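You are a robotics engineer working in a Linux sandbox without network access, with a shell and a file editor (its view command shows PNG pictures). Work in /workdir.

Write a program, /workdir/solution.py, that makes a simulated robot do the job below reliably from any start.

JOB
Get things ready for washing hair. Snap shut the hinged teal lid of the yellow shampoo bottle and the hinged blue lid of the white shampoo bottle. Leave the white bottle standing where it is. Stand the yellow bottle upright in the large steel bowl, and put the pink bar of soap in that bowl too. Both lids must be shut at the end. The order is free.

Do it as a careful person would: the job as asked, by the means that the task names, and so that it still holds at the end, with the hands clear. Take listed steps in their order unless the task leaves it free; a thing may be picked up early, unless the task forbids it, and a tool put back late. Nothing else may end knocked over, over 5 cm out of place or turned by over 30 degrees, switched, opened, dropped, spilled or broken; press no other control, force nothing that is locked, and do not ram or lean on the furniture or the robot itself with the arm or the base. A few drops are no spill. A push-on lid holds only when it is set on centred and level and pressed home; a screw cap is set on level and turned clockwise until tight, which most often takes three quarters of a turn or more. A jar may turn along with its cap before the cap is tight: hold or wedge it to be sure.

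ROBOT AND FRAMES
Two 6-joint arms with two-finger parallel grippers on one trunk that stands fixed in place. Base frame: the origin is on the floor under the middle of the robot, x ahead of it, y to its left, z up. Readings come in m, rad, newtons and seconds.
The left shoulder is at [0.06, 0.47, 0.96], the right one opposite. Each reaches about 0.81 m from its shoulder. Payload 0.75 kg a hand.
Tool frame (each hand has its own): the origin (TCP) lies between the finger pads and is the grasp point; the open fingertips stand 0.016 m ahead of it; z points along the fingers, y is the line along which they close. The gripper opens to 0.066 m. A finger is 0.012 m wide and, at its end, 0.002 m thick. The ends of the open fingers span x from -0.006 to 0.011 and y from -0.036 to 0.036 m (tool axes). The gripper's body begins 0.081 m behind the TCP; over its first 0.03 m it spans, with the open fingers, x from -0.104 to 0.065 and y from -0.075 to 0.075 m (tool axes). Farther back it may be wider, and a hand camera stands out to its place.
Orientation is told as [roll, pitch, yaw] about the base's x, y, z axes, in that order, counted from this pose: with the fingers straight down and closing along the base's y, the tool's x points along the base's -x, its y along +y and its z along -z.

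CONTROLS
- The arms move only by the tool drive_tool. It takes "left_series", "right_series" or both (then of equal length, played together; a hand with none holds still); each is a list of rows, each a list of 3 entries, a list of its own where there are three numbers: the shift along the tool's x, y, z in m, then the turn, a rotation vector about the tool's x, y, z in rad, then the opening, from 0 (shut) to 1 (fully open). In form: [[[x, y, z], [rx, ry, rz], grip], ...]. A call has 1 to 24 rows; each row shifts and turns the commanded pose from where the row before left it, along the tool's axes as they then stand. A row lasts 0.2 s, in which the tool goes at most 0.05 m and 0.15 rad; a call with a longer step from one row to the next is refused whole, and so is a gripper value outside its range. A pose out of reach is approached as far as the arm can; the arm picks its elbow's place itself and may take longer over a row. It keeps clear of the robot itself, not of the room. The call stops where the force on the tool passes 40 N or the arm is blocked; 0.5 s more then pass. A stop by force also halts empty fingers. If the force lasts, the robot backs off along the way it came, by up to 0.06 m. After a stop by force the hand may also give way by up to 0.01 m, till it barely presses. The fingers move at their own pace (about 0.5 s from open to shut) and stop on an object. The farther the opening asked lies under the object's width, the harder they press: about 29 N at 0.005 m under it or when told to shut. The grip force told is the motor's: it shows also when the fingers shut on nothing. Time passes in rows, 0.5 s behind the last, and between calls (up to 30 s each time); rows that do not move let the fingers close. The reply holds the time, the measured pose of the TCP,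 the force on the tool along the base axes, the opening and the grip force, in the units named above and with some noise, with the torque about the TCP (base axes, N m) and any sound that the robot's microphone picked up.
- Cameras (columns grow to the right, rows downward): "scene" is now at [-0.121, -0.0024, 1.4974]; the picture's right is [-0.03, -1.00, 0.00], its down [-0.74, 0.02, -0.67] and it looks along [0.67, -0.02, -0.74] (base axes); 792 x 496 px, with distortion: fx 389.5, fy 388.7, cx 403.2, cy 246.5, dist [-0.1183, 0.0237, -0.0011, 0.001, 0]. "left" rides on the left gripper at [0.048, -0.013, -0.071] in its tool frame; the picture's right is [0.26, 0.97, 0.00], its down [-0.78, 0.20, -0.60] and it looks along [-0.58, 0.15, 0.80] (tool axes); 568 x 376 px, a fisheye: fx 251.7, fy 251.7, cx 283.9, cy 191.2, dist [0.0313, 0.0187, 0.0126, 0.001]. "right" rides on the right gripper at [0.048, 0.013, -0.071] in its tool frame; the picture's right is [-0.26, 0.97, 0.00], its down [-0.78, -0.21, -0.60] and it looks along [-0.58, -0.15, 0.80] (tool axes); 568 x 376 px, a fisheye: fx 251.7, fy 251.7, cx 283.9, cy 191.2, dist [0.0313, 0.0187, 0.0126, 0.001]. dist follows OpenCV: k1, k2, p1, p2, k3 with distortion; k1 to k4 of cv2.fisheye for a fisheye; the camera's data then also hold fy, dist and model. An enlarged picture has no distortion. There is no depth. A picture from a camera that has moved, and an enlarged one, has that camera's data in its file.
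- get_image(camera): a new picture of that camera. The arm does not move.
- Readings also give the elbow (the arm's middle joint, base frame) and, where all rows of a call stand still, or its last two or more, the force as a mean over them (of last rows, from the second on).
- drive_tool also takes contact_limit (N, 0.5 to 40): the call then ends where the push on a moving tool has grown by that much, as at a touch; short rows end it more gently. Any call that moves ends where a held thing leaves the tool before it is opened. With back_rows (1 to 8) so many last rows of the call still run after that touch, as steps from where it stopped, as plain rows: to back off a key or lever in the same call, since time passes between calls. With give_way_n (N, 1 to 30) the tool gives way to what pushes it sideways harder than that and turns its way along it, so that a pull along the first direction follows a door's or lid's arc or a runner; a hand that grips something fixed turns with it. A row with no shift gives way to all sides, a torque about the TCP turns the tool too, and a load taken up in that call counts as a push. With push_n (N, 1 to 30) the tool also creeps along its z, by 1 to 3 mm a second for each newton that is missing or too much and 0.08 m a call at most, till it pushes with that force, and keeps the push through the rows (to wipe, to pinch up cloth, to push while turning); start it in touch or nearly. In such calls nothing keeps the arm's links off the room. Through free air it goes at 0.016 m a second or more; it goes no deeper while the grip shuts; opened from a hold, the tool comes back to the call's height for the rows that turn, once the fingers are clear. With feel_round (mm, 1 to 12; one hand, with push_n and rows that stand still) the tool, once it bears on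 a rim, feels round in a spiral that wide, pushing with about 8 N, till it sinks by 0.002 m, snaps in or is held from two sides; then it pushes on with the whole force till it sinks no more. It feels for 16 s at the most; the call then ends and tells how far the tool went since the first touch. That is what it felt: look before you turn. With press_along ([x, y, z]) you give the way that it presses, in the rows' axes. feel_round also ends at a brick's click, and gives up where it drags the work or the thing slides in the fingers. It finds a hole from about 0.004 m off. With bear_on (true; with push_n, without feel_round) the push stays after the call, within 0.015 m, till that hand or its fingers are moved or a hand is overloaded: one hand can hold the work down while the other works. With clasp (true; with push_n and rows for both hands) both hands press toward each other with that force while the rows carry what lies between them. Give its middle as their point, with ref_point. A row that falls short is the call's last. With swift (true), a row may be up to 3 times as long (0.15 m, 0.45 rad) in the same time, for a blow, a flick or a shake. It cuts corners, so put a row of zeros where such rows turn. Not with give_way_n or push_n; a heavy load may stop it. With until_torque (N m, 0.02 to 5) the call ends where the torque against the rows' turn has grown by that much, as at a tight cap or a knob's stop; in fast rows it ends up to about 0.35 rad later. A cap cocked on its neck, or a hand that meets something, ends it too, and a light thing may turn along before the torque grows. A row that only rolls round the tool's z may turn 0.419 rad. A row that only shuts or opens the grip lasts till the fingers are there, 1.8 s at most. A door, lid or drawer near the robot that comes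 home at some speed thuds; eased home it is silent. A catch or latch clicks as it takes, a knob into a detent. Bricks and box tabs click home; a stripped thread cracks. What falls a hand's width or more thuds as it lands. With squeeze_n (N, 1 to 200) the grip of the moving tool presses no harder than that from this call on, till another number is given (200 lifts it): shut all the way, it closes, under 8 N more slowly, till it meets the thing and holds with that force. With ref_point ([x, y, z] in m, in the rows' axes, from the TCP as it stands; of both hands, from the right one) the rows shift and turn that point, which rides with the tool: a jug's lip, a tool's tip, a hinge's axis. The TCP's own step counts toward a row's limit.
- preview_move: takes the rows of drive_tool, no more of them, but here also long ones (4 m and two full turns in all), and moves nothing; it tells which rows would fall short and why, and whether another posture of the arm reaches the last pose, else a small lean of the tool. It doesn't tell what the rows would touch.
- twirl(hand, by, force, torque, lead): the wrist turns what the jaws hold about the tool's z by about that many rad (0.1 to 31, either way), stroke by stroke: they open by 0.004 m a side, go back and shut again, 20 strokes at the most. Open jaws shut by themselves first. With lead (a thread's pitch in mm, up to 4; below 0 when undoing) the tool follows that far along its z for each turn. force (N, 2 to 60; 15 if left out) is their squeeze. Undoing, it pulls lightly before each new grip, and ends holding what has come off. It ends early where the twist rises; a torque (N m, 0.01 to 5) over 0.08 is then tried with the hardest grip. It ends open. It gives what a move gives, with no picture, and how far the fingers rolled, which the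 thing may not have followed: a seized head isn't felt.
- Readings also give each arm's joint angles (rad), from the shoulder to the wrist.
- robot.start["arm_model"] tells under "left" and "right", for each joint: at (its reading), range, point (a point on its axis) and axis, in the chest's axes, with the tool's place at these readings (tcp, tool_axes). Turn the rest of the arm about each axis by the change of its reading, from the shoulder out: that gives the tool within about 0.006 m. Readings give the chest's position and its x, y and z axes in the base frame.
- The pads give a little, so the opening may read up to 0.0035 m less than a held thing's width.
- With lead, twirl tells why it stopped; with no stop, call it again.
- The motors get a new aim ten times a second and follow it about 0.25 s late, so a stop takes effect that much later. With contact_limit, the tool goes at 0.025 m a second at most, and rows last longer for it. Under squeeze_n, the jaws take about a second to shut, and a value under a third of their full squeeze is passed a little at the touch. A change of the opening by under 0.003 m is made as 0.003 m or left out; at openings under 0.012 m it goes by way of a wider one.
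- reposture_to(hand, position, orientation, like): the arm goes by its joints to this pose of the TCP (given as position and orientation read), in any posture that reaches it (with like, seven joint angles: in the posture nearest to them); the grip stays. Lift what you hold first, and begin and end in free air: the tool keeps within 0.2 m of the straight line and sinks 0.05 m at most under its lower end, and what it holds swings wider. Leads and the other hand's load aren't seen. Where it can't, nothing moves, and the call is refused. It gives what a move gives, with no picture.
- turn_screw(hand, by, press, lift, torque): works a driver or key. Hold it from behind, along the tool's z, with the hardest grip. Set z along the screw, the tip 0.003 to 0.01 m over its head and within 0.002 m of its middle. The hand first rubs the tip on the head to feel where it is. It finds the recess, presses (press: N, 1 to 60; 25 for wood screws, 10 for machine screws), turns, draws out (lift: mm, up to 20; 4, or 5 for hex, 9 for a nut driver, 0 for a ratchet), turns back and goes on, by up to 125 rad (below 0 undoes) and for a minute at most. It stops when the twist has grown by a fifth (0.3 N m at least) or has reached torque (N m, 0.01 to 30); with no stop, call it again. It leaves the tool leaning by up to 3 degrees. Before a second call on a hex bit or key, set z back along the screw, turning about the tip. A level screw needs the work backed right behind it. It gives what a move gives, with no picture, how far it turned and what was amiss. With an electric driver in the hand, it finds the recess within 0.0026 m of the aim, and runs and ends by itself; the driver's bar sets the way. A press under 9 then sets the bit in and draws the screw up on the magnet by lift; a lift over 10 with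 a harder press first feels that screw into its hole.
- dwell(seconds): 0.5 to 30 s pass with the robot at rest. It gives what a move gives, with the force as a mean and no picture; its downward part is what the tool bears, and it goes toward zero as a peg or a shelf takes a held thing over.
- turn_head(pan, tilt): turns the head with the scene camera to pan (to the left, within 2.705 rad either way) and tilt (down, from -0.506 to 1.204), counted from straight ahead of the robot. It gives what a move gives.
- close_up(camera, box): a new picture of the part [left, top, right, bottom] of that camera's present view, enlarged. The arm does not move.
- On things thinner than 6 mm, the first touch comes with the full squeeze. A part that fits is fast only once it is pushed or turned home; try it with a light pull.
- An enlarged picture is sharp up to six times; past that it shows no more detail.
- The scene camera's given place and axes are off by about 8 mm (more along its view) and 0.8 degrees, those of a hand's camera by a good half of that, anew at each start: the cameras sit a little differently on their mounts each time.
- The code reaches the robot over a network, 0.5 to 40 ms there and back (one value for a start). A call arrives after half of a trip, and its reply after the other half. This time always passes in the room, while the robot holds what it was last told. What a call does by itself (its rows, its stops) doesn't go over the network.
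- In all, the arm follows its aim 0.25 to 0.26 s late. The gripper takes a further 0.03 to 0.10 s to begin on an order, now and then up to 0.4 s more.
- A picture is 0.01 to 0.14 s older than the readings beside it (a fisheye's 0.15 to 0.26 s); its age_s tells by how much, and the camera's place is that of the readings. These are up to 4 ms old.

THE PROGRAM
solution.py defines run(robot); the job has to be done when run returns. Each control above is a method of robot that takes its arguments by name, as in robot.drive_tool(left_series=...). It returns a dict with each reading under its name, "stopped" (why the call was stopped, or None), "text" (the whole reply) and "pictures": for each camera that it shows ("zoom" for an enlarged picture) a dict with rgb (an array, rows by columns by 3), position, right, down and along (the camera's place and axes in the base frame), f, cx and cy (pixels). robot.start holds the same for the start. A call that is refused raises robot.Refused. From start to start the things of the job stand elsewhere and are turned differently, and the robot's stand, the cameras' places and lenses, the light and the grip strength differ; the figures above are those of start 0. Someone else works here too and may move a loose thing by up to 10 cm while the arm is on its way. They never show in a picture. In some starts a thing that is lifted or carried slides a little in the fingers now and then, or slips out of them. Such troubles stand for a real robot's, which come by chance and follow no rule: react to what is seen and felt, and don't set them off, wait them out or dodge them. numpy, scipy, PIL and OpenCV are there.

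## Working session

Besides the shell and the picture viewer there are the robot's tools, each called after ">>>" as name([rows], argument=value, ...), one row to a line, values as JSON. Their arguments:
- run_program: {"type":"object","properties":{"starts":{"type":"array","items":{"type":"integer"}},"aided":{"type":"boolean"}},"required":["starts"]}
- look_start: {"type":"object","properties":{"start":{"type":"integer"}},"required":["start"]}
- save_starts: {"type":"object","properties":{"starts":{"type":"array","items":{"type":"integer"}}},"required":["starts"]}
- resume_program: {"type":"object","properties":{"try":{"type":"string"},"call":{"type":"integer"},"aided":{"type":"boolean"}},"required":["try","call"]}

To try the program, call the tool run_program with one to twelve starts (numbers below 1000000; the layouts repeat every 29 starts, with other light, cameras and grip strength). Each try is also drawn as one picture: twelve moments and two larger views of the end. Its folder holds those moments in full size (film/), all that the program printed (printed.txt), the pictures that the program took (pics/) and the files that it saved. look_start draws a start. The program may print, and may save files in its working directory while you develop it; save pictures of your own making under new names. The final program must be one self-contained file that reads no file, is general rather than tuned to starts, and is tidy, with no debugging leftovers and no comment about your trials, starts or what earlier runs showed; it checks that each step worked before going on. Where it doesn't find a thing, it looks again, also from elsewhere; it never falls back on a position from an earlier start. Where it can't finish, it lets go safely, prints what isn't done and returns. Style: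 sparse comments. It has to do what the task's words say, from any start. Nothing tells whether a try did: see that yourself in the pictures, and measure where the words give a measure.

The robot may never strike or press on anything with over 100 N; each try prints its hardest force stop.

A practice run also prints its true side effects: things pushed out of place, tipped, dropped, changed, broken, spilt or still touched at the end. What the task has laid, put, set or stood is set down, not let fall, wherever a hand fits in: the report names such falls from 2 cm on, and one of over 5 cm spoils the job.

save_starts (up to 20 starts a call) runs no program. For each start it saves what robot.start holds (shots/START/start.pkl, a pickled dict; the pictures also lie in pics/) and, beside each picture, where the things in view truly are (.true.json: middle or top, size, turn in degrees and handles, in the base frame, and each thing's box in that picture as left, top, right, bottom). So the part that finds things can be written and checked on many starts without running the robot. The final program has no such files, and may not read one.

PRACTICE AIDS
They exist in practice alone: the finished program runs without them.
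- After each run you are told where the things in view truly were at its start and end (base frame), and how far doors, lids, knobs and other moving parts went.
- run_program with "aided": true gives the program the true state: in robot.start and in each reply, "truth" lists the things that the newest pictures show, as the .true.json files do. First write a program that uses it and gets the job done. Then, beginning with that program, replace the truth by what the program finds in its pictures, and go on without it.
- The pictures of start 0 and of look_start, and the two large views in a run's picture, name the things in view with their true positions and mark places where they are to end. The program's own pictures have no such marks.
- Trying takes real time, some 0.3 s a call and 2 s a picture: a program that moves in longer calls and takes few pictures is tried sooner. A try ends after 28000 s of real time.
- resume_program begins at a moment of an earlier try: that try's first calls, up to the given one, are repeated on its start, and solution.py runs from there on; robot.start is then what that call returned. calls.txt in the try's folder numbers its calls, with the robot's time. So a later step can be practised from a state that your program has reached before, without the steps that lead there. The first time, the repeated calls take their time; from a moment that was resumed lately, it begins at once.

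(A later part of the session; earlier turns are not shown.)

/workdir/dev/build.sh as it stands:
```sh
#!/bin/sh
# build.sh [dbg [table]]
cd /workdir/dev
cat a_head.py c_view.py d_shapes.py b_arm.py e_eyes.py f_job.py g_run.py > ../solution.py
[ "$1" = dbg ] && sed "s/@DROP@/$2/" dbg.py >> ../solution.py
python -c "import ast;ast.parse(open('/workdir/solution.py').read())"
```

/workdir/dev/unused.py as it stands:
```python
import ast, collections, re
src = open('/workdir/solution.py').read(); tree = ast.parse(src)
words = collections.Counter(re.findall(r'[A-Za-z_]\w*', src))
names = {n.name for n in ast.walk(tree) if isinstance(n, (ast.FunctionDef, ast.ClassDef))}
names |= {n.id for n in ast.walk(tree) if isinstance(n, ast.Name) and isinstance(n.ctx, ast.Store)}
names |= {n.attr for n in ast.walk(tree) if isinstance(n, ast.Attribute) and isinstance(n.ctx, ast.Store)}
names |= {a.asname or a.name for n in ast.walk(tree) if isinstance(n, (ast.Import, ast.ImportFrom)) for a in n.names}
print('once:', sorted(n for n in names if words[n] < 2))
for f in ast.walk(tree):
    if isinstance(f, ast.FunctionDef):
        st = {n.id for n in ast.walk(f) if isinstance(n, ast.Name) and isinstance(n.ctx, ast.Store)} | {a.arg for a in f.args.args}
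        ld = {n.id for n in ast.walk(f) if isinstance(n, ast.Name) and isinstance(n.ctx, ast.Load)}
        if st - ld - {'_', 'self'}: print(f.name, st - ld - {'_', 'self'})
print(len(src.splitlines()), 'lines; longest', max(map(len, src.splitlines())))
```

>>> run_program(starts=[292,320,321,322,323,324,325,326,327,328,329,330], aided=true)

```text
start 292: the program ran to its end; ended at 190 s after 153 calls; force stops 0; side effects: none; picture: runs/057_start292/film.png
truly, at the start (base frame, m): shampoo bottle flip lid middle [0.452, -0.29, 1.066], turned to 100.0 degrees (shut 0.0, open 150.0); junior shampoo bottle flip lid middle [0.558, 0.253, 1.064], turned to 110.0 degrees (shut 0.0, open 150.0); junior shampoo bottle middle [0.527, 0.245, 0.947], turned -76.0 degrees; steel mixing bowl middle [0.422, -0.066, 0.912], turned 176.0 degrees; bar of soap middle [0.358, 0.247, 0.865], turned -94.0 degrees; shampoo bottle middle [0.48, -0.29, 0.947], turned 90.0 degrees
truly, at the end (base frame, m): shampoo bottle flip lid middle [0.48, -0.29, 1.05], turned to -0.0 degrees (shut 0.0, open 150.0); junior shampoo bottle flip lid middle [0.404, -0.08, 1.054], turned to -0.0 degrees (shut 0.0, open 150.0); junior shampoo bottle middle [0.404, -0.08, 0.951], turned -65.0 degrees; steel mixing bowl middle [0.422, -0.066, 0.912], turned 176.0 degrees; bar of soap middle [0.449, -0.054, 0.869], turned -66.0 degrees; shampoo bottle middle [0.48, -0.29, 0.947], turned 90.0 degrees
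truly, parts that move: shampoo bottle flip lid turns from 0 (shut) to 150 (open) degrees: 100 at the start, -0 to 100 on the way, -0 at the end; junior shampoo bottle flip lid turns from 0 (shut) to 150 (open) degrees: 110 at the start, -0 to 110 on the way, -0 at the end; right table drawer slides from 0 (shut) to 320 (open) mm: 0 at the start, 0 to 0 on the way, 0 at the end; left bulb wall of the blue bottle slides from 0 (shut) to 4 (open) mm: -0 at the start, -0 to -0 on the way, -0 at the end; right bulb wall of the blue bottle slides from 0 (shut) to 4 (open) mm: -0 at the start, -0 to -0 on the way, -0 at the end; left table drawer slides from 0 (shut) to 320 (open) mm: 0 at the start, 0 to 0 on the way, 0 at the end; left bulb wall of the serum bottle slides from 0 (shut) to 4 (open) mm: -0 at the start, -0 to -0 on the way, -0 at the end; right bulb wall of the serum bottle slides from 0 (shut) to 4 (open) mm: -0 at the start, -0 to -0 on the way, -0 at the end
Trouble: the left hand does not see the soap
Done.

start 320: the program ran to its end; ended at 194 s after 143 calls; force stops 0; side effects: none; picture: runs/057_start320/film.png
truly, at the start (base frame, m): shampoo bottle flip lid middle [0.552, -0.29, 1.066], turned to 100.0 degrees (shut 0.0, open 150.0); junior shampoo bottle flip lid middle [0.519, 0.195, 1.064], turned to 110.0 degrees (shut 0.0, open 150.0); junior shampoo bottle middle [0.55, 0.191, 0.947], turned 82.0 degrees; steel mixing bowl middle [0.517, -0.073, 0.912], turned -100.0 degrees; bar of soap middle [0.463, 0.258, 0.865], turned -57.0 degrees; shampoo bottle middle [0.58, -0.29, 0.947], turned 90.0 degrees
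truly, at the end (base frame, m): shampoo bottle flip lid middle [0.58, -0.29, 1.05], turned to -0.0 degrees (shut 0.0, open 150.0); junior shampoo bottle flip lid middle [0.504, -0.052, 1.054], turned to -0.0 degrees (shut 0.0, open 150.0); junior shampoo bottle middle [0.503, -0.052, 0.951], turned 45.0 degrees; steel mixing bowl middle [0.517, -0.073, 0.912], turned -101.0 degrees; bar of soap middle [0.54, -0.089, 0.869], turned -132.0 degrees
truly, parts that move: shampoo bottle flip lid turns from 0 (shut) to 150 (open) degrees: 100 at the start, -0 to 100 on the way, -0 at the end; junior shampoo bottle flip lid turns from 0 (shut) to 150 (open) degrees: 110 at the start, -0 to 110 on the way, -0 at the end; right table drawer slides from 0 (shut) to 320 (open) mm: 0 at the start, 0 to 0 on the way, 0 at the end; left bulb wall of the blue bottle slides from 0 (shut) to 4 (open) mm: -0 at the start, -0 to -0 on the way, -0 at the end; right bulb wall of the blue bottle slides from 0 (shut) to 4 (open) mm: -0 at the start, -0 to -0 on the way, -0 at the end; left table drawer slides from 0 (shut) to 320 (open) mm: 0 at the start, 0 to 0 on the way, 0 at the end
Done.

start 321: the program ran to its end; ended at 197 s after 153 calls; force stops 0; side effects: none; picture: runs/057_start321/film.png
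truly, at the start (base frame, m): shampoo bottle flip lid middle [0.452, -0.29, 1.066], turned to 100.0 degrees (shut 0.0, open 150.0); junior shampoo bottle flip lid middle [0.558, 0.253, 1.064], turned to 110.0 degrees (shut 0.0, open 150.0); junior shampoo bottle middle [0.527, 0.245, 0.947], turned -76.0 degrees; steel mixing bowl middle [0.422, -0.066, 0.912], turned 176.0 degrees; bar of soap middle [0.358, 0.247, 0.865], turned -94.0 degrees; shampoo bottle middle [0.48, -0.29, 0.947], turned 90.0 degrees; bottle cap middle [0.675, 0.39, 0.94], turned -72.0 degrees; left bulb wall of the serum bottle middle [0.641, 0.663, 0.948], slid to -0.0 (shut 0.0, open 0.004); right bulb wall of the serum bottle middle [0.639, 0.667, 0.948], slid to -0.0 (shut 0.0, open 0.004)
truly, at the end (base frame, m): shampoo bottle flip lid middle [0.48, -0.29, 1.05], turned to -0.0 degrees (shut 0.0, open 150.0); junior shampoo bottle flip lid middle [0.42, -0.085, 1.054], turned to -0.0 degrees (shut 0.0, open 150.0); junior shampoo bottle middle [0.421, -0.085, 0.951], turned -66.0 degrees; steel mixing bowl middle [0.432, -0.062, 0.912], turned 178.0 degrees; bar of soap middle [0.459, -0.049, 0.869], turned -66.0 degrees; shampoo bottle middle [0.48, -0.29, 0.947], turned 90.0 degrees
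truly, parts that move: shampoo bottle flip lid turns from 0 (shut) to 150 (open) degrees: 100 at the start, -0 to 100 on the way, -0 at the end; junior shampoo bottle flip lid turns from 0 (shut) to 150 (open) degrees: 110 at the start, -0 to 110 on the way, -0 at the end; left bulb wall of the serum bottle slides from 0 (shut) to 4 (open) mm: -0 at the start, -0 to -0 on the way, -0 at the end; right bulb wall of the serum bottle slides from 0 (shut) to 4 (open) mm: -0 at the start, -0 to -0 on the way, -0 at the end; right table drawer slides from 0 (shut) to 320 (open) mm: 0 at the start, 0 to 0 on the way, 0 at the end; left bulb wall of the blue bottle slides from 0 (shut) to 4 (open) mm: -0 at the start, -0 to -0 on the way, -0 at the end; right bulb wall of the blue bottle slides from 0 (shut) to 4 (open) mm: -0 at the start, -0 to -0 on the way, -0 at the end; left table drawer slides from 0 (shut) to 320 (open) mm: 0 at the start, 0 to 0 on the way, 0 at the end
Trouble: the left arm did not get there: stopped in row 8 (left hand): the held thing left the tool; the commanded pose is now the measured one
Done.

start 322: the program ran to its end; ended at 198 s after 152 calls; force stops 0; side effects: none; picture: runs/057_start322/film.png
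truly, at the start (base frame, m): shampoo bottle flip lid middle [0.552, -0.24, 1.066], turned to 100.0 degrees (shut 0.0, open 150.0); junior shampoo bottle flip lid middle [0.576, 0.337, 1.064], turned to 110.0 degrees (shut 0.0, open 150.0); junior shampoo bottle middle [0.607, 0.341, 0.947], turned 98.0 degrees; steel mixing bowl middle [0.504, -0.04, 0.912], turned -82.0 degrees; bar of soap middle [0.488, 0.311, 0.865], turned -22.0 degrees; shampoo bottle middle [0.58, -0.24, 0.947], turned 90.0 degrees
truly, at the end (base frame, m): shampoo bottle flip lid middle [0.58, -0.24, 1.05], turned to -0.0 degrees (shut 0.0, open 150.0); junior shampoo bottle flip lid middle [0.491, -0.055, 1.054], turned to -0.0 degrees (shut 0.0, open 150.0); junior shampoo bottle middle [0.49, -0.055, 0.951], turned 122.0 degrees; steel mixing bowl middle [0.506, -0.039, 0.912], turned -82.0 degrees; bar of soap middle [0.531, -0.024, 0.869], turned -59.0 degrees
truly, parts that move: shampoo bottle flip lid turns from 0 (shut) to 150 (open) degrees: 100 at the start, -0 to 100 on the way, -0 at the end; junior shampoo bottle flip lid turns from 0 (shut) to 150 (open) degrees: 110 at the start, -0 to 110 on the way, -0 at the end; right table drawer slides from 0 (shut) to 320 (open) mm: 0 at the start, 0 to 0 on the way, 0 at the end; right bulb wall of the blue bottle slides from 0 (shut) to 4 (open) mm: -0 at the start, -0 to -0 on the way, -0 at the end; left bulb wall of the blue bottle slides from 0 (shut) to 4 (open) mm: -0 at the start, -0 to -0 on the way, -0 at the end; left table drawer slides from 0 (shut) to 320 (open) mm: 0 at the start, 0 to 0 on the way, 0 at the end; left bulb wall of the serum bottle slides from 0 (shut) to 4 (open) mm: -0 at the start, -0 to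 -0 on the way, -0 at the end; right bulb wall of the serum bottle slides from 0 (shut) to 4 (open) mm: -0 at the start, -0 to -0 on the way, -0 at the end
Trouble: the yellow bottle slid down in the fingers
Done.

start 323: the program ran to its end; ended at 195 s after 149 calls; force stops 0; side effects: none; picture: runs/057_start323/film.png
truly, at the start (base frame, m): shampoo bottle flip lid middle [0.552, -0.29, 1.066], turned to 100.0 degrees (shut 0.0, open 150.0); junior shampoo bottle flip lid middle [0.632, 0.242, 1.064], turned to 110.0 degrees (shut 0.0, open 150.0); junior shampoo bottle middle [0.62, 0.213, 0.947], turned -22.0 degrees; steel mixing bowl middle [0.535, -0.093, 0.912], turned 90.0 degrees; bar of soap middle [0.443, 0.101, 0.865], turned -104.0 degrees
truly, at the end (base frame, m): shampoo bottle flip lid middle [0.58, -0.29, 1.05], turned to -0.0 degrees (shut 0.0, open 150.0); junior shampoo bottle flip lid middle [0.515, -0.075, 1.054], turned to -0.0 degrees (shut 0.0, open 150.0); junior shampoo bottle middle [0.515, -0.075, 0.951], turned 15.0 degrees; steel mixing bowl middle [0.536, -0.092, 0.912], turned 91.0 degrees; bar of soap middle [0.558, -0.113, 0.869], turned -134.0 degrees
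truly, parts that move: shampoo bottle flip lid turns from 0 (shut) to 150 (open) degrees: 100 at the start, -0 to 100 on the way, -0 at the end; junior shampoo bottle flip lid turns from 0 (shut) to 150 (open) degrees: 110 at the start, -0 to 110 on the way, -0 at the end; right table drawer slides from 0 (shut) to 320 (open) mm: 0 at the start, 0 to 0 on the way, 0 at the end; right bulb wall of the blue bottle slides from 0 (shut) to 4 (open) mm: -0 at the start, -0 to -0 on the way, -0 at the end; left bulb wall of the blue bottle slides from 0 (shut) to 4 (open) mm: -0 at the start, -0 to -0 on the way, -0 at the end; left table drawer slides from 0 (shut) to 320 (open) mm: 0 at the start, 0 to 0 on the way, 0 at the end; left bulb wall of the serum bottle slides from 0 (shut) to 4 (open) mm: -0 at the start, -0 to -0 on the way, -0 at the end
Trouble: the left arm did not get there: it fell short
Done.

start 324: the program ran to its end; ended at 205 s after 155 calls; force stops 0; side effects: none; picture: runs/057_start324/film.png
truly, at the start (base frame, m): shampoo bottle flip lid middle [0.402, -0.44, 1.066], turned to 100.0 degrees (shut 0.0, open 150.0); junior shampoo bottle flip lid middle [0.528, 0.115, 1.064], turned to 110.0 degrees (shut 0.0, open 150.0); junior shampoo bottle middle [0.498, 0.106, 0.947], turned -73.0 degrees; steel mixing bowl middle [0.374, -0.197, 0.912], turned -106.0 degrees; bar of soap middle [0.286, 0.067, 0.865], turned -48.0 degrees; shampoo bottle middle [0.43, -0.44, 0.947], turned 90.0 degrees; right bulb wall of the serum bottle middle [0.589, 0.517, 0.948], slid to -0.0 (shut 0.0, open 0.004); left bulb wall of the serum bottle middle [0.591, 0.512, 0.948], slid to -0.0 (shut 0.0, open 0.004); dropper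 middle [0.59, 0.515, 0.898], turned -70.0 degrees; funnel middle [0.614, -0.254, 0.963], turned -100.0 degrees; hair oil bottle middle [0.59, 0.515, 0.889], turned -70.0 degrees; bottle cap middle [0.645, 0.415, 0.925], turned -65.0 degrees
truly, at the end (base frame, m): shampoo bottle flip lid middle [0.43, -0.44, 1.05], turned to -0.0 degrees (shut 0.0, open 150.0); junior shampoo bottle flip lid middle [0.356, -0.182, 1.054], turned to -0.0 degrees (shut 0.0, open 150.0); junior shampoo bottle middle [0.356, -0.182, 0.951], turned -142.0 degrees; steel mixing bowl middle [0.374, -0.197, 0.912], turned -106.0 degrees; bar of soap middle [0.397, -0.216, 0.869], turned -130.0 degrees; shampoo bottle middle [0.43, -0.44, 0.947], turned 90.0 degrees; left bulb wall of the serum bottle middle [0.591, 0.512, 0.948], slid to -0.0 (shut 0.0, open 0.004); dropper middle [0.59, 0.515, 0.898], turned -70.0 degrees
truly, parts that move: shampoo bottle flip lid turns from 0 (shut) to 150 (open) degrees: 100 at the start, -0 to 100 on the way, -0 at the end; junior shampoo bottle flip lid turns from 0 (shut) to 150 (open) degrees: 110 at the start, -0 to 110 on the way, -0 at the end; right bulb wall of the serum bottle slides from 0 (shut) to 4 (open) mm: -0 at the start, -0 to -0 on the way, -0 at the end; left bulb wall of the serum bottle slides from 0 (shut) to 4 (open) mm: -0 at the start, -0 to -0 on the way, -0 at the end; right table drawer slides from 0 (shut) to 320 (open) mm: 0 at the start, 0 to 0 on the way, 0 at the end; right bulb wall of the blue bottle slides from 0 (shut) to 4 (open) mm: -0 at the start, -0 to -0 on the way, -0 at the end; left bulb wall of the blue bottle slides from 0 (shut) to 4 (open) mm: -0 at the start, -0 to -0 on the way, -0 at the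 end; left table drawer slides from 0 (shut) to 320 (open) mm: 0 at the start, 0 to 0 on the way, 0 at the end
Done.

start 325: the program ran to its end; ended at 162 s after 132 calls; force stops 0; side effects: none; picture: runs/057_start325/film.png
truly, at the start (base frame, m): shampoo bottle flip lid middle [0.552, -0.24, 1.066], turned to 100.0 degrees (shut 0.0, open 150.0); junior shampoo bottle flip lid middle [0.579, 0.33, 1.064], turned to 110.0 degrees (shut 0.0, open 150.0); junior shampoo bottle middle [0.561, 0.304, 0.947], turned -35.0 degrees; steel mixing bowl middle [0.53, -0.009, 0.912], turned -3.0 degrees; bar of soap middle [0.442, 0.216, 0.865], turned -52.0 degrees; shampoo bottle middle [0.58, -0.24, 0.947], turned 90.0 degrees
truly, at the end (base frame, m): shampoo bottle flip lid middle [0.58, -0.24, 1.05], turned to -0.0 degrees (shut 0.0, open 150.0); junior shampoo bottle flip lid middle [0.545, 0.009, 1.054], turned to -0.0 degrees (shut 0.0, open 150.0); junior shampoo bottle middle [0.545, 0.009, 0.951], turned -48.0 degrees; steel mixing bowl middle [0.53, -0.009, 0.912], turned -3.0 degrees; bar of soap middle [0.514, -0.034, 0.869], turned -34.0 degrees
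truly, parts that move: shampoo bottle flip lid turns from 0 (shut) to 150 (open) degrees: 100 at the start, -0 to 100 on the way, -0 at the end; junior shampoo bottle flip lid turns from 0 (shut) to 150 (open) degrees: 110 at the start, -0 to 110 on the way, -0 at the end; right table drawer slides from 0 (shut) to 320 (open) mm: 0 at the start, 0 to 0 on the way, 0 at the end; left bulb wall of the blue bottle slides from 0 (shut) to 4 (open) mm: -0 at the start, -0 to -0 on the way, -0 at the end; left table drawer slides from 0 (shut) to 320 (open) mm: 0 at the start, 0 to 0 on the way, 0 at the end; left bulb wall of the serum bottle slides from 0 (shut) to 4 (open) mm: -0 at the start, -0 to -0 on the way, -0 at the end; right bulb wall of the blue bottle slides from 0 (shut) to 4 (open) mm: -0 at the start, -0 to -0 on the way, -0 at the end
Done.

start 326: the program ran to its end; ended at 173 s after 127 calls; force stops 0; side effects: none; picture: runs/057_start326/film.png
truly, at the start (base frame, m): shampoo bottle flip lid middle [0.502, -0.19, 1.066], turned to 100.0 degrees (shut 0.0, open 150.0); junior shampoo bottle flip lid middle [0.511, 0.35, 1.064], turned to 110.0 degrees (shut 0.0, open 150.0); junior shampoo bottle middle [0.525, 0.322, 0.947], turned 26.0 degrees; steel mixing bowl middle [0.494, 0.036, 0.912], turned 91.0 degrees; bar of soap middle [0.394, 0.326, 0.865], turned 16.0 degrees; shampoo bottle middle [0.53, -0.19, 0.947], turned 90.0 degrees
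truly, at the end (base frame, m): shampoo bottle flip lid middle [0.53, -0.19, 1.05], turned to -0.0 degrees (shut 0.0, open 150.0); junior shampoo bottle flip lid middle [0.481, 0.017, 1.054], turned to -0.0 degrees (shut 0.0, open 150.0); junior shampoo bottle middle [0.481, 0.017, 0.951], turned -51.0 degrees; steel mixing bowl middle [0.494, 0.036, 0.912], turned 91.0 degrees; bar of soap middle [0.516, 0.057, 0.869], turned -47.0 degrees
truly, parts that move: shampoo bottle flip lid turns from 0 (shut) to 150 (open) degrees: 100 at the start, -0 to 100 on the way, -0 at the end; junior shampoo bottle flip lid turns from 0 (shut) to 150 (open) degrees: 110 at the start, -0 to 110 on the way, -0 at the end; right table drawer slides from 0 (shut) to 320 (open) mm: 0 at the start, 0 to 0 on the way, 0 at the end; right bulb wall of the blue bottle slides from 0 (shut) to 4 (open) mm: -0 at the start, -0 to -0 on the way, -0 at the end; left bulb wall of the blue bottle slides from 0 (shut) to 4 (open) mm: -0 at the start, -0 to -0 on the way, -0 at the end; left table drawer slides from 0 (shut) to 320 (open) mm: 0 at the start, 0 to 0 on the way, 0 at the end
Done.

start 327: the program ran to its end; ended at 158 s after 125 calls; force stops 0; side effects: none; picture: runs/057_start327/film.png
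truly, at the start (base frame, m): shampoo bottle flip lid middle [0.502, -0.19, 1.066], turned to 100.0 degrees (shut 0.0, open 150.0); junior shampoo bottle flip lid middle [0.581, 0.283, 1.064], turned to 110.0 degrees (shut 0.0, open 150.0); junior shampoo bottle middle [0.608, 0.267, 0.947], turned 59.0 degrees; steel mixing bowl middle [0.52, 0.05, 0.912], turned -90.0 degrees; bar of soap middle [0.425, 0.391, 0.865], turned -58.0 degrees; shampoo bottle middle [0.53, -0.19, 0.947], turned 90.0 degrees
truly, at the end (base frame, m): shampoo bottle flip lid middle [0.53, -0.19, 1.05], turned to -0.0 degrees (shut 0.0, open 150.0); junior shampoo bottle flip lid middle [0.51, 0.027, 1.054], turned to -0.0 degrees (shut 0.0, open 150.0); junior shampoo bottle middle [0.511, 0.027, 0.951], turned -30.0 degrees; steel mixing bowl middle [0.52, 0.05, 0.912], turned -90.0 degrees; bar of soap middle [0.533, 0.076, 0.869], turned -26.0 degrees
truly, parts that move: shampoo bottle flip lid turns from 0 (shut) to 150 (open) degrees: 100 at the start, -0 to 100 on the way, -0 at the end; junior shampoo bottle flip lid turns from 0 (shut) to 150 (open) degrees: 110 at the start, -0 to 110 on the way, -0 at the end; right table drawer slides from 0 (shut) to 320 (open) mm: 0 at the start, 0 to 0 on the way, 0 at the end; right bulb wall of the blue bottle slides from 0 (shut) to 4 (open) mm: -0 at the start, -0 to -0 on the way, -0 at the end; left bulb wall of the blue bottle slides from 0 (shut) to 4 (open) mm: -0 at the start, -0 to -0 on the way, -0 at the end; left table drawer slides from 0 (shut) to 320 (open) mm: 0 at the start, 0 to 0 on the way, 0 at the end; left bulb wall of the serum bottle slides from 0 (shut) to 4 (open) mm: -0 at the start, -0 to -0 on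 the way, -0 at the end; right bulb wall of the serum bottle slides from 0 (shut) to 4 (open) mm: -0 at the start, -0 to -0 on the way, -0 at the end
Done.

start 328: the program ran to its end; ended at 176 s after 145 calls; force stops 0; side effects: none; picture: runs/057_start328/film.png
truly, at the start (base frame, m): shampoo bottle flip lid middle [0.552, -0.24, 1.066], turned to 100.0 degrees (shut 0.0, open 150.0); junior shampoo bottle flip lid middle [0.604, 0.301, 1.064], turned to 110.0 degrees (shut 0.0, open 150.0); junior shampoo bottle middle [0.629, 0.32, 0.947], turned 127.0 degrees; steel mixing bowl middle [0.522, -0.029, 0.912], turned 95.0 degrees; bar of soap middle [0.478, 0.181, 0.865], turned -175.0 degrees; shampoo bottle middle [0.58, -0.24, 0.947], turned 90.0 degrees
truly, at the end (base frame, m): shampoo bottle flip lid middle [0.58, -0.24, 1.05], turned to -0.0 degrees (shut 0.0, open 150.0); junior shampoo bottle flip lid middle [0.549, -0.016, 1.054], turned to -0.0 degrees (shut 0.0, open 150.0); junior shampoo bottle middle [0.549, -0.017, 0.951], turned 146.0 degrees; steel mixing bowl middle [0.528, -0.029, 0.912], turned 96.0 degrees; bar of soap middle [0.514, -0.054, 0.869], turned 149.0 degrees
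truly, parts that move: shampoo bottle flip lid turns from 0 (shut) to 150 (open) degrees: 100 at the start, -0 to 100 on the way, -0 at the end; junior shampoo bottle flip lid turns from 0 (shut) to 150 (open) degrees: 110 at the start, -0 to 110 on the way, -0 at the end; right table drawer slides from 0 (shut) to 320 (open) mm: 0 at the start, 0 to 0 on the way, 0 at the end; left bulb wall of the blue bottle slides from 0 (shut) to 4 (open) mm: -0 at the start, -0 to -0 on the way, -0 at the end; right bulb wall of the blue bottle slides from 0 (shut) to 4 (open) mm: -0 at the start, -0 to -0 on the way, -0 at the end; left table drawer slides from 0 (shut) to 320 (open) mm: 0 at the start, 0 to 0 on the way, 0 at the end; left bulb wall of the serum bottle slides from 0 (shut) to 4 (open) mm: -0 at the start, -0 to -0 on the way, -0 at the end
Trouble: the yellow bottle does not come down freely on the floor of the bowl
Done.

start 329: the program ran to its end; ended at 162 s after 130 calls; force stops 0; side effects: none; picture: runs/057_start329/film.png
truly, at the start (base frame, m): shampoo bottle flip lid middle [0.502, -0.29, 1.066], turned to 100.0 degrees (shut 0.0, open 150.0); junior shampoo bottle flip lid middle [0.519, 0.214, 1.064], turned to 110.0 degrees (shut 0.0, open 150.0); junior shampoo bottle middle [0.549, 0.223, 0.947], turned 106.0 degrees; steel mixing bowl middle [0.474, -0.059, 0.912], turned 79.0 degrees; bar of soap middle [0.435, 0.21, 0.865], turned 139.0 degrees
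truly, at the end (base frame, m): shampoo bottle flip lid middle [0.531, -0.29, 1.05], turned to -0.0 degrees (shut 0.0, open 150.0); junior shampoo bottle flip lid middle [0.454, -0.07, 1.054], turned to -0.0 degrees (shut 0.0, open 150.0); junior shampoo bottle middle [0.454, -0.07, 0.951], turned 142.0 degrees; steel mixing bowl middle [0.477, -0.059, 0.912], turned 80.0 degrees; bar of soap middle [0.505, -0.047, 0.869], turned 114.0 degrees
truly, parts that move: shampoo bottle flip lid turns from 0 (shut) to 150 (open) degrees: 100 at the start, -0 to 100 on the way, -0 at the end; junior shampoo bottle flip lid turns from 0 (shut) to 150 (open) degrees: 110 at the start, -0 to 110 on the way, -0 at the end; right table drawer slides from 0 (shut) to 320 (open) mm: 0 at the start, 0 to 0 on the way, 0 at the end; left bulb wall of the blue bottle slides from 0 (shut) to 4 (open) mm: -0 at the start, -0 to -0 on the way, -0 at the end; right bulb wall of the blue bottle slides from 0 (shut) to 4 (open) mm: -0 at the start, -0 to -0 on the way, -0 at the end; left table drawer slides from 0 (shut) to 320 (open) mm: 0 at the start, 0 to 0 on the way, 0 at the end
Done.

start 330: the program ran to its end; ended at 168 s after 126 calls; force stops 0; side effects: none; picture: runs/057_start330/film.png
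truly, at the start (base frame, m): shampoo bottle flip lid middle [0.452, -0.29, 1.066], turned to 100.0 degrees (shut 0.0, open 150.0); junior shampoo bottle flip lid middle [0.494, 0.289, 1.064], turned to 110.0 degrees (shut 0.0, open 150.0); junior shampoo bottle middle [0.515, 0.312, 0.947], turned 138.0 degrees; steel mixing bowl middle [0.465, -0.07, 0.912], turned 93.0 degrees; bar of soap middle [0.355, 0.167, 0.865], turned 151.0 degrees; shampoo bottle middle [0.48, -0.29, 0.947], turned 90.0 degrees; bottle cap middle [0.675, 0.39, 0.94], turned -72.0 degrees; left bulb wall of the serum bottle middle [0.641, 0.663, 0.948], slid to -0.0 (shut 0.0, open 0.004)
truly, at the end (base frame, m): shampoo bottle flip lid middle [0.48, -0.29, 1.05], turned to -0.0 degrees (shut 0.0, open 150.0); junior shampoo bottle flip lid middle [0.449, -0.08, 1.054], turned to -0.0 degrees (shut 0.0, open 150.0); junior shampoo bottle middle [0.448, -0.08, 0.951], turned 119.0 degrees; steel mixing bowl middle [0.468, -0.069, 0.912], turned 94.0 degrees; bar of soap middle [0.495, -0.058, 0.869], turned 111.0 degrees; shampoo bottle middle [0.48, -0.29, 0.947], turned 90.0 degrees
truly, parts that move: shampoo bottle flip lid turns from 0 (shut) to 150 (open) degrees: 100 at the start, -0 to 100 on the way, -0 at the end; junior shampoo bottle flip lid turns from 0 (shut) to 150 (open) degrees: 110 at the start, -0 to 110 on the way, -0 at the end; left bulb wall of the serum bottle slides from 0 (shut) to 4 (open) mm: -0 at the start, -0 to -0 on the way, -0 at the end; right table drawer slides from 0 (shut) to 320 (open) mm: 0 at the start, 0 to 0 on the way, 0 at the end; left bulb wall of the blue bottle slides from 0 (shut) to 4 (open) mm: -0 at the start, -0 to -0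 on the way, -0 at the end; right bulb wall of the blue bottle slides from 0 (shut) to 4 (open) mm: -0 at the start, -0 to -0 on the way, -0 at the end; left table drawer slides from 0 (shut) to 320 (open) mm: 0 at the start, 0 to 0 on the way, 0 at the end; right bulb wall of the serum bottle slides from 0 (shut) to 4 (open) mm: -0 at the start, -0 to -0 on the way, -0 at the end
Done.
```

```bash
cd /workdir && dev/build.sh; python dev/unused.py; wc -l solution.py; awk 'length>120{print FILENAME": "FNR": "length}' solution.py; grep -n "truth\|open(\|pickle\|imwrite\|dbg" solution.py; grep -n "#" solution.py; python -m pyflakes solution.py 2>&1 | head; tail -15 solution.py
```

```text
once: ['run']
1464 lines; longest 120
1464 solution.py
645:    def lid_open(self, name):
744:        slack = np.array(slack or (0.015, 0.015, 0.015, 0.08, 0.08, 0.15, 0.4 if self.lid_open(name) else 0.01))
752:        if name in LIDDED and not self.lid_open(name) and lean(expected) < FALLEN:
1420:                 for name in LIDDED if self.eyes.lid_open(name)]
106:# Hue range in degrees, least saturation and least brightness, after white balance.
254:# A bottle's frame lies in the top of its cap; its x points from the hinge to the lid's tab.
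265:# The bowl's frame lies in the middle of its rim.
269:# The outline of an open finger as its hand's camera sees it.
345:            # From close by, an edge that faces the foot is that of the label.
365:            # An edge well inside the outline is that of a glare or a finger.
373:        # With no finger in front of it, a lid must lie where the picture shows its colour.
592:    # It may lie on the table or lean on the bowl; leaning along the line of sight, it looks much as if it stood.
653:            # A lid that looked shut has not shown on which side its hinge is.
691:            # The rim and the bottle may leave no more than a glimpse of it.
753:            # From close by, a shut bottle's outline does not tell its heading.
855:            # Far from its ends, a track has to keep a wider berth.
916:    # The lids
994:                # The joints yield under the load; keep the fingertips over their place and the wrist as it was.
1014:    # Holding things
1045:                # The lid's tab bears on a finger, and comes free over its upper edge.
1075:    # The soap
1119:            # Fingers that lean over the soap's free end have to leave more of it to the other hand.
1208:    # The yellow bottle
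1219:        # The whole foot has to end well within the flat of the floor.
1258:        # The cap's known height shows how far this arm hangs under its readings.
1372:    # The whole job
python3.13: No module named pyflakes
            self.put_down(arm)
        return bool(loaded)


def run(robot):
    job = Job(robot)
    robot.turn_head(pan=0, tilt=0.8)
    for _ in range(8 * TRIES):
        try:
            if not job.work():
                break
        except (Trouble, robot.Refused, ValueError, cv2.error) as trouble:
            print("Trouble:", trouble)
    left = [what for what, _, _ in job.steps_left()]
    print("Not done: " + "; ".join(left) if left else "Done.")
```

```bash
cd /workdir && cp solution.py dev/final_v2.py && md5sum solution.py
```

```text
41f93c75d35c6736cbb2f4a5d4d29622  solution.py
```

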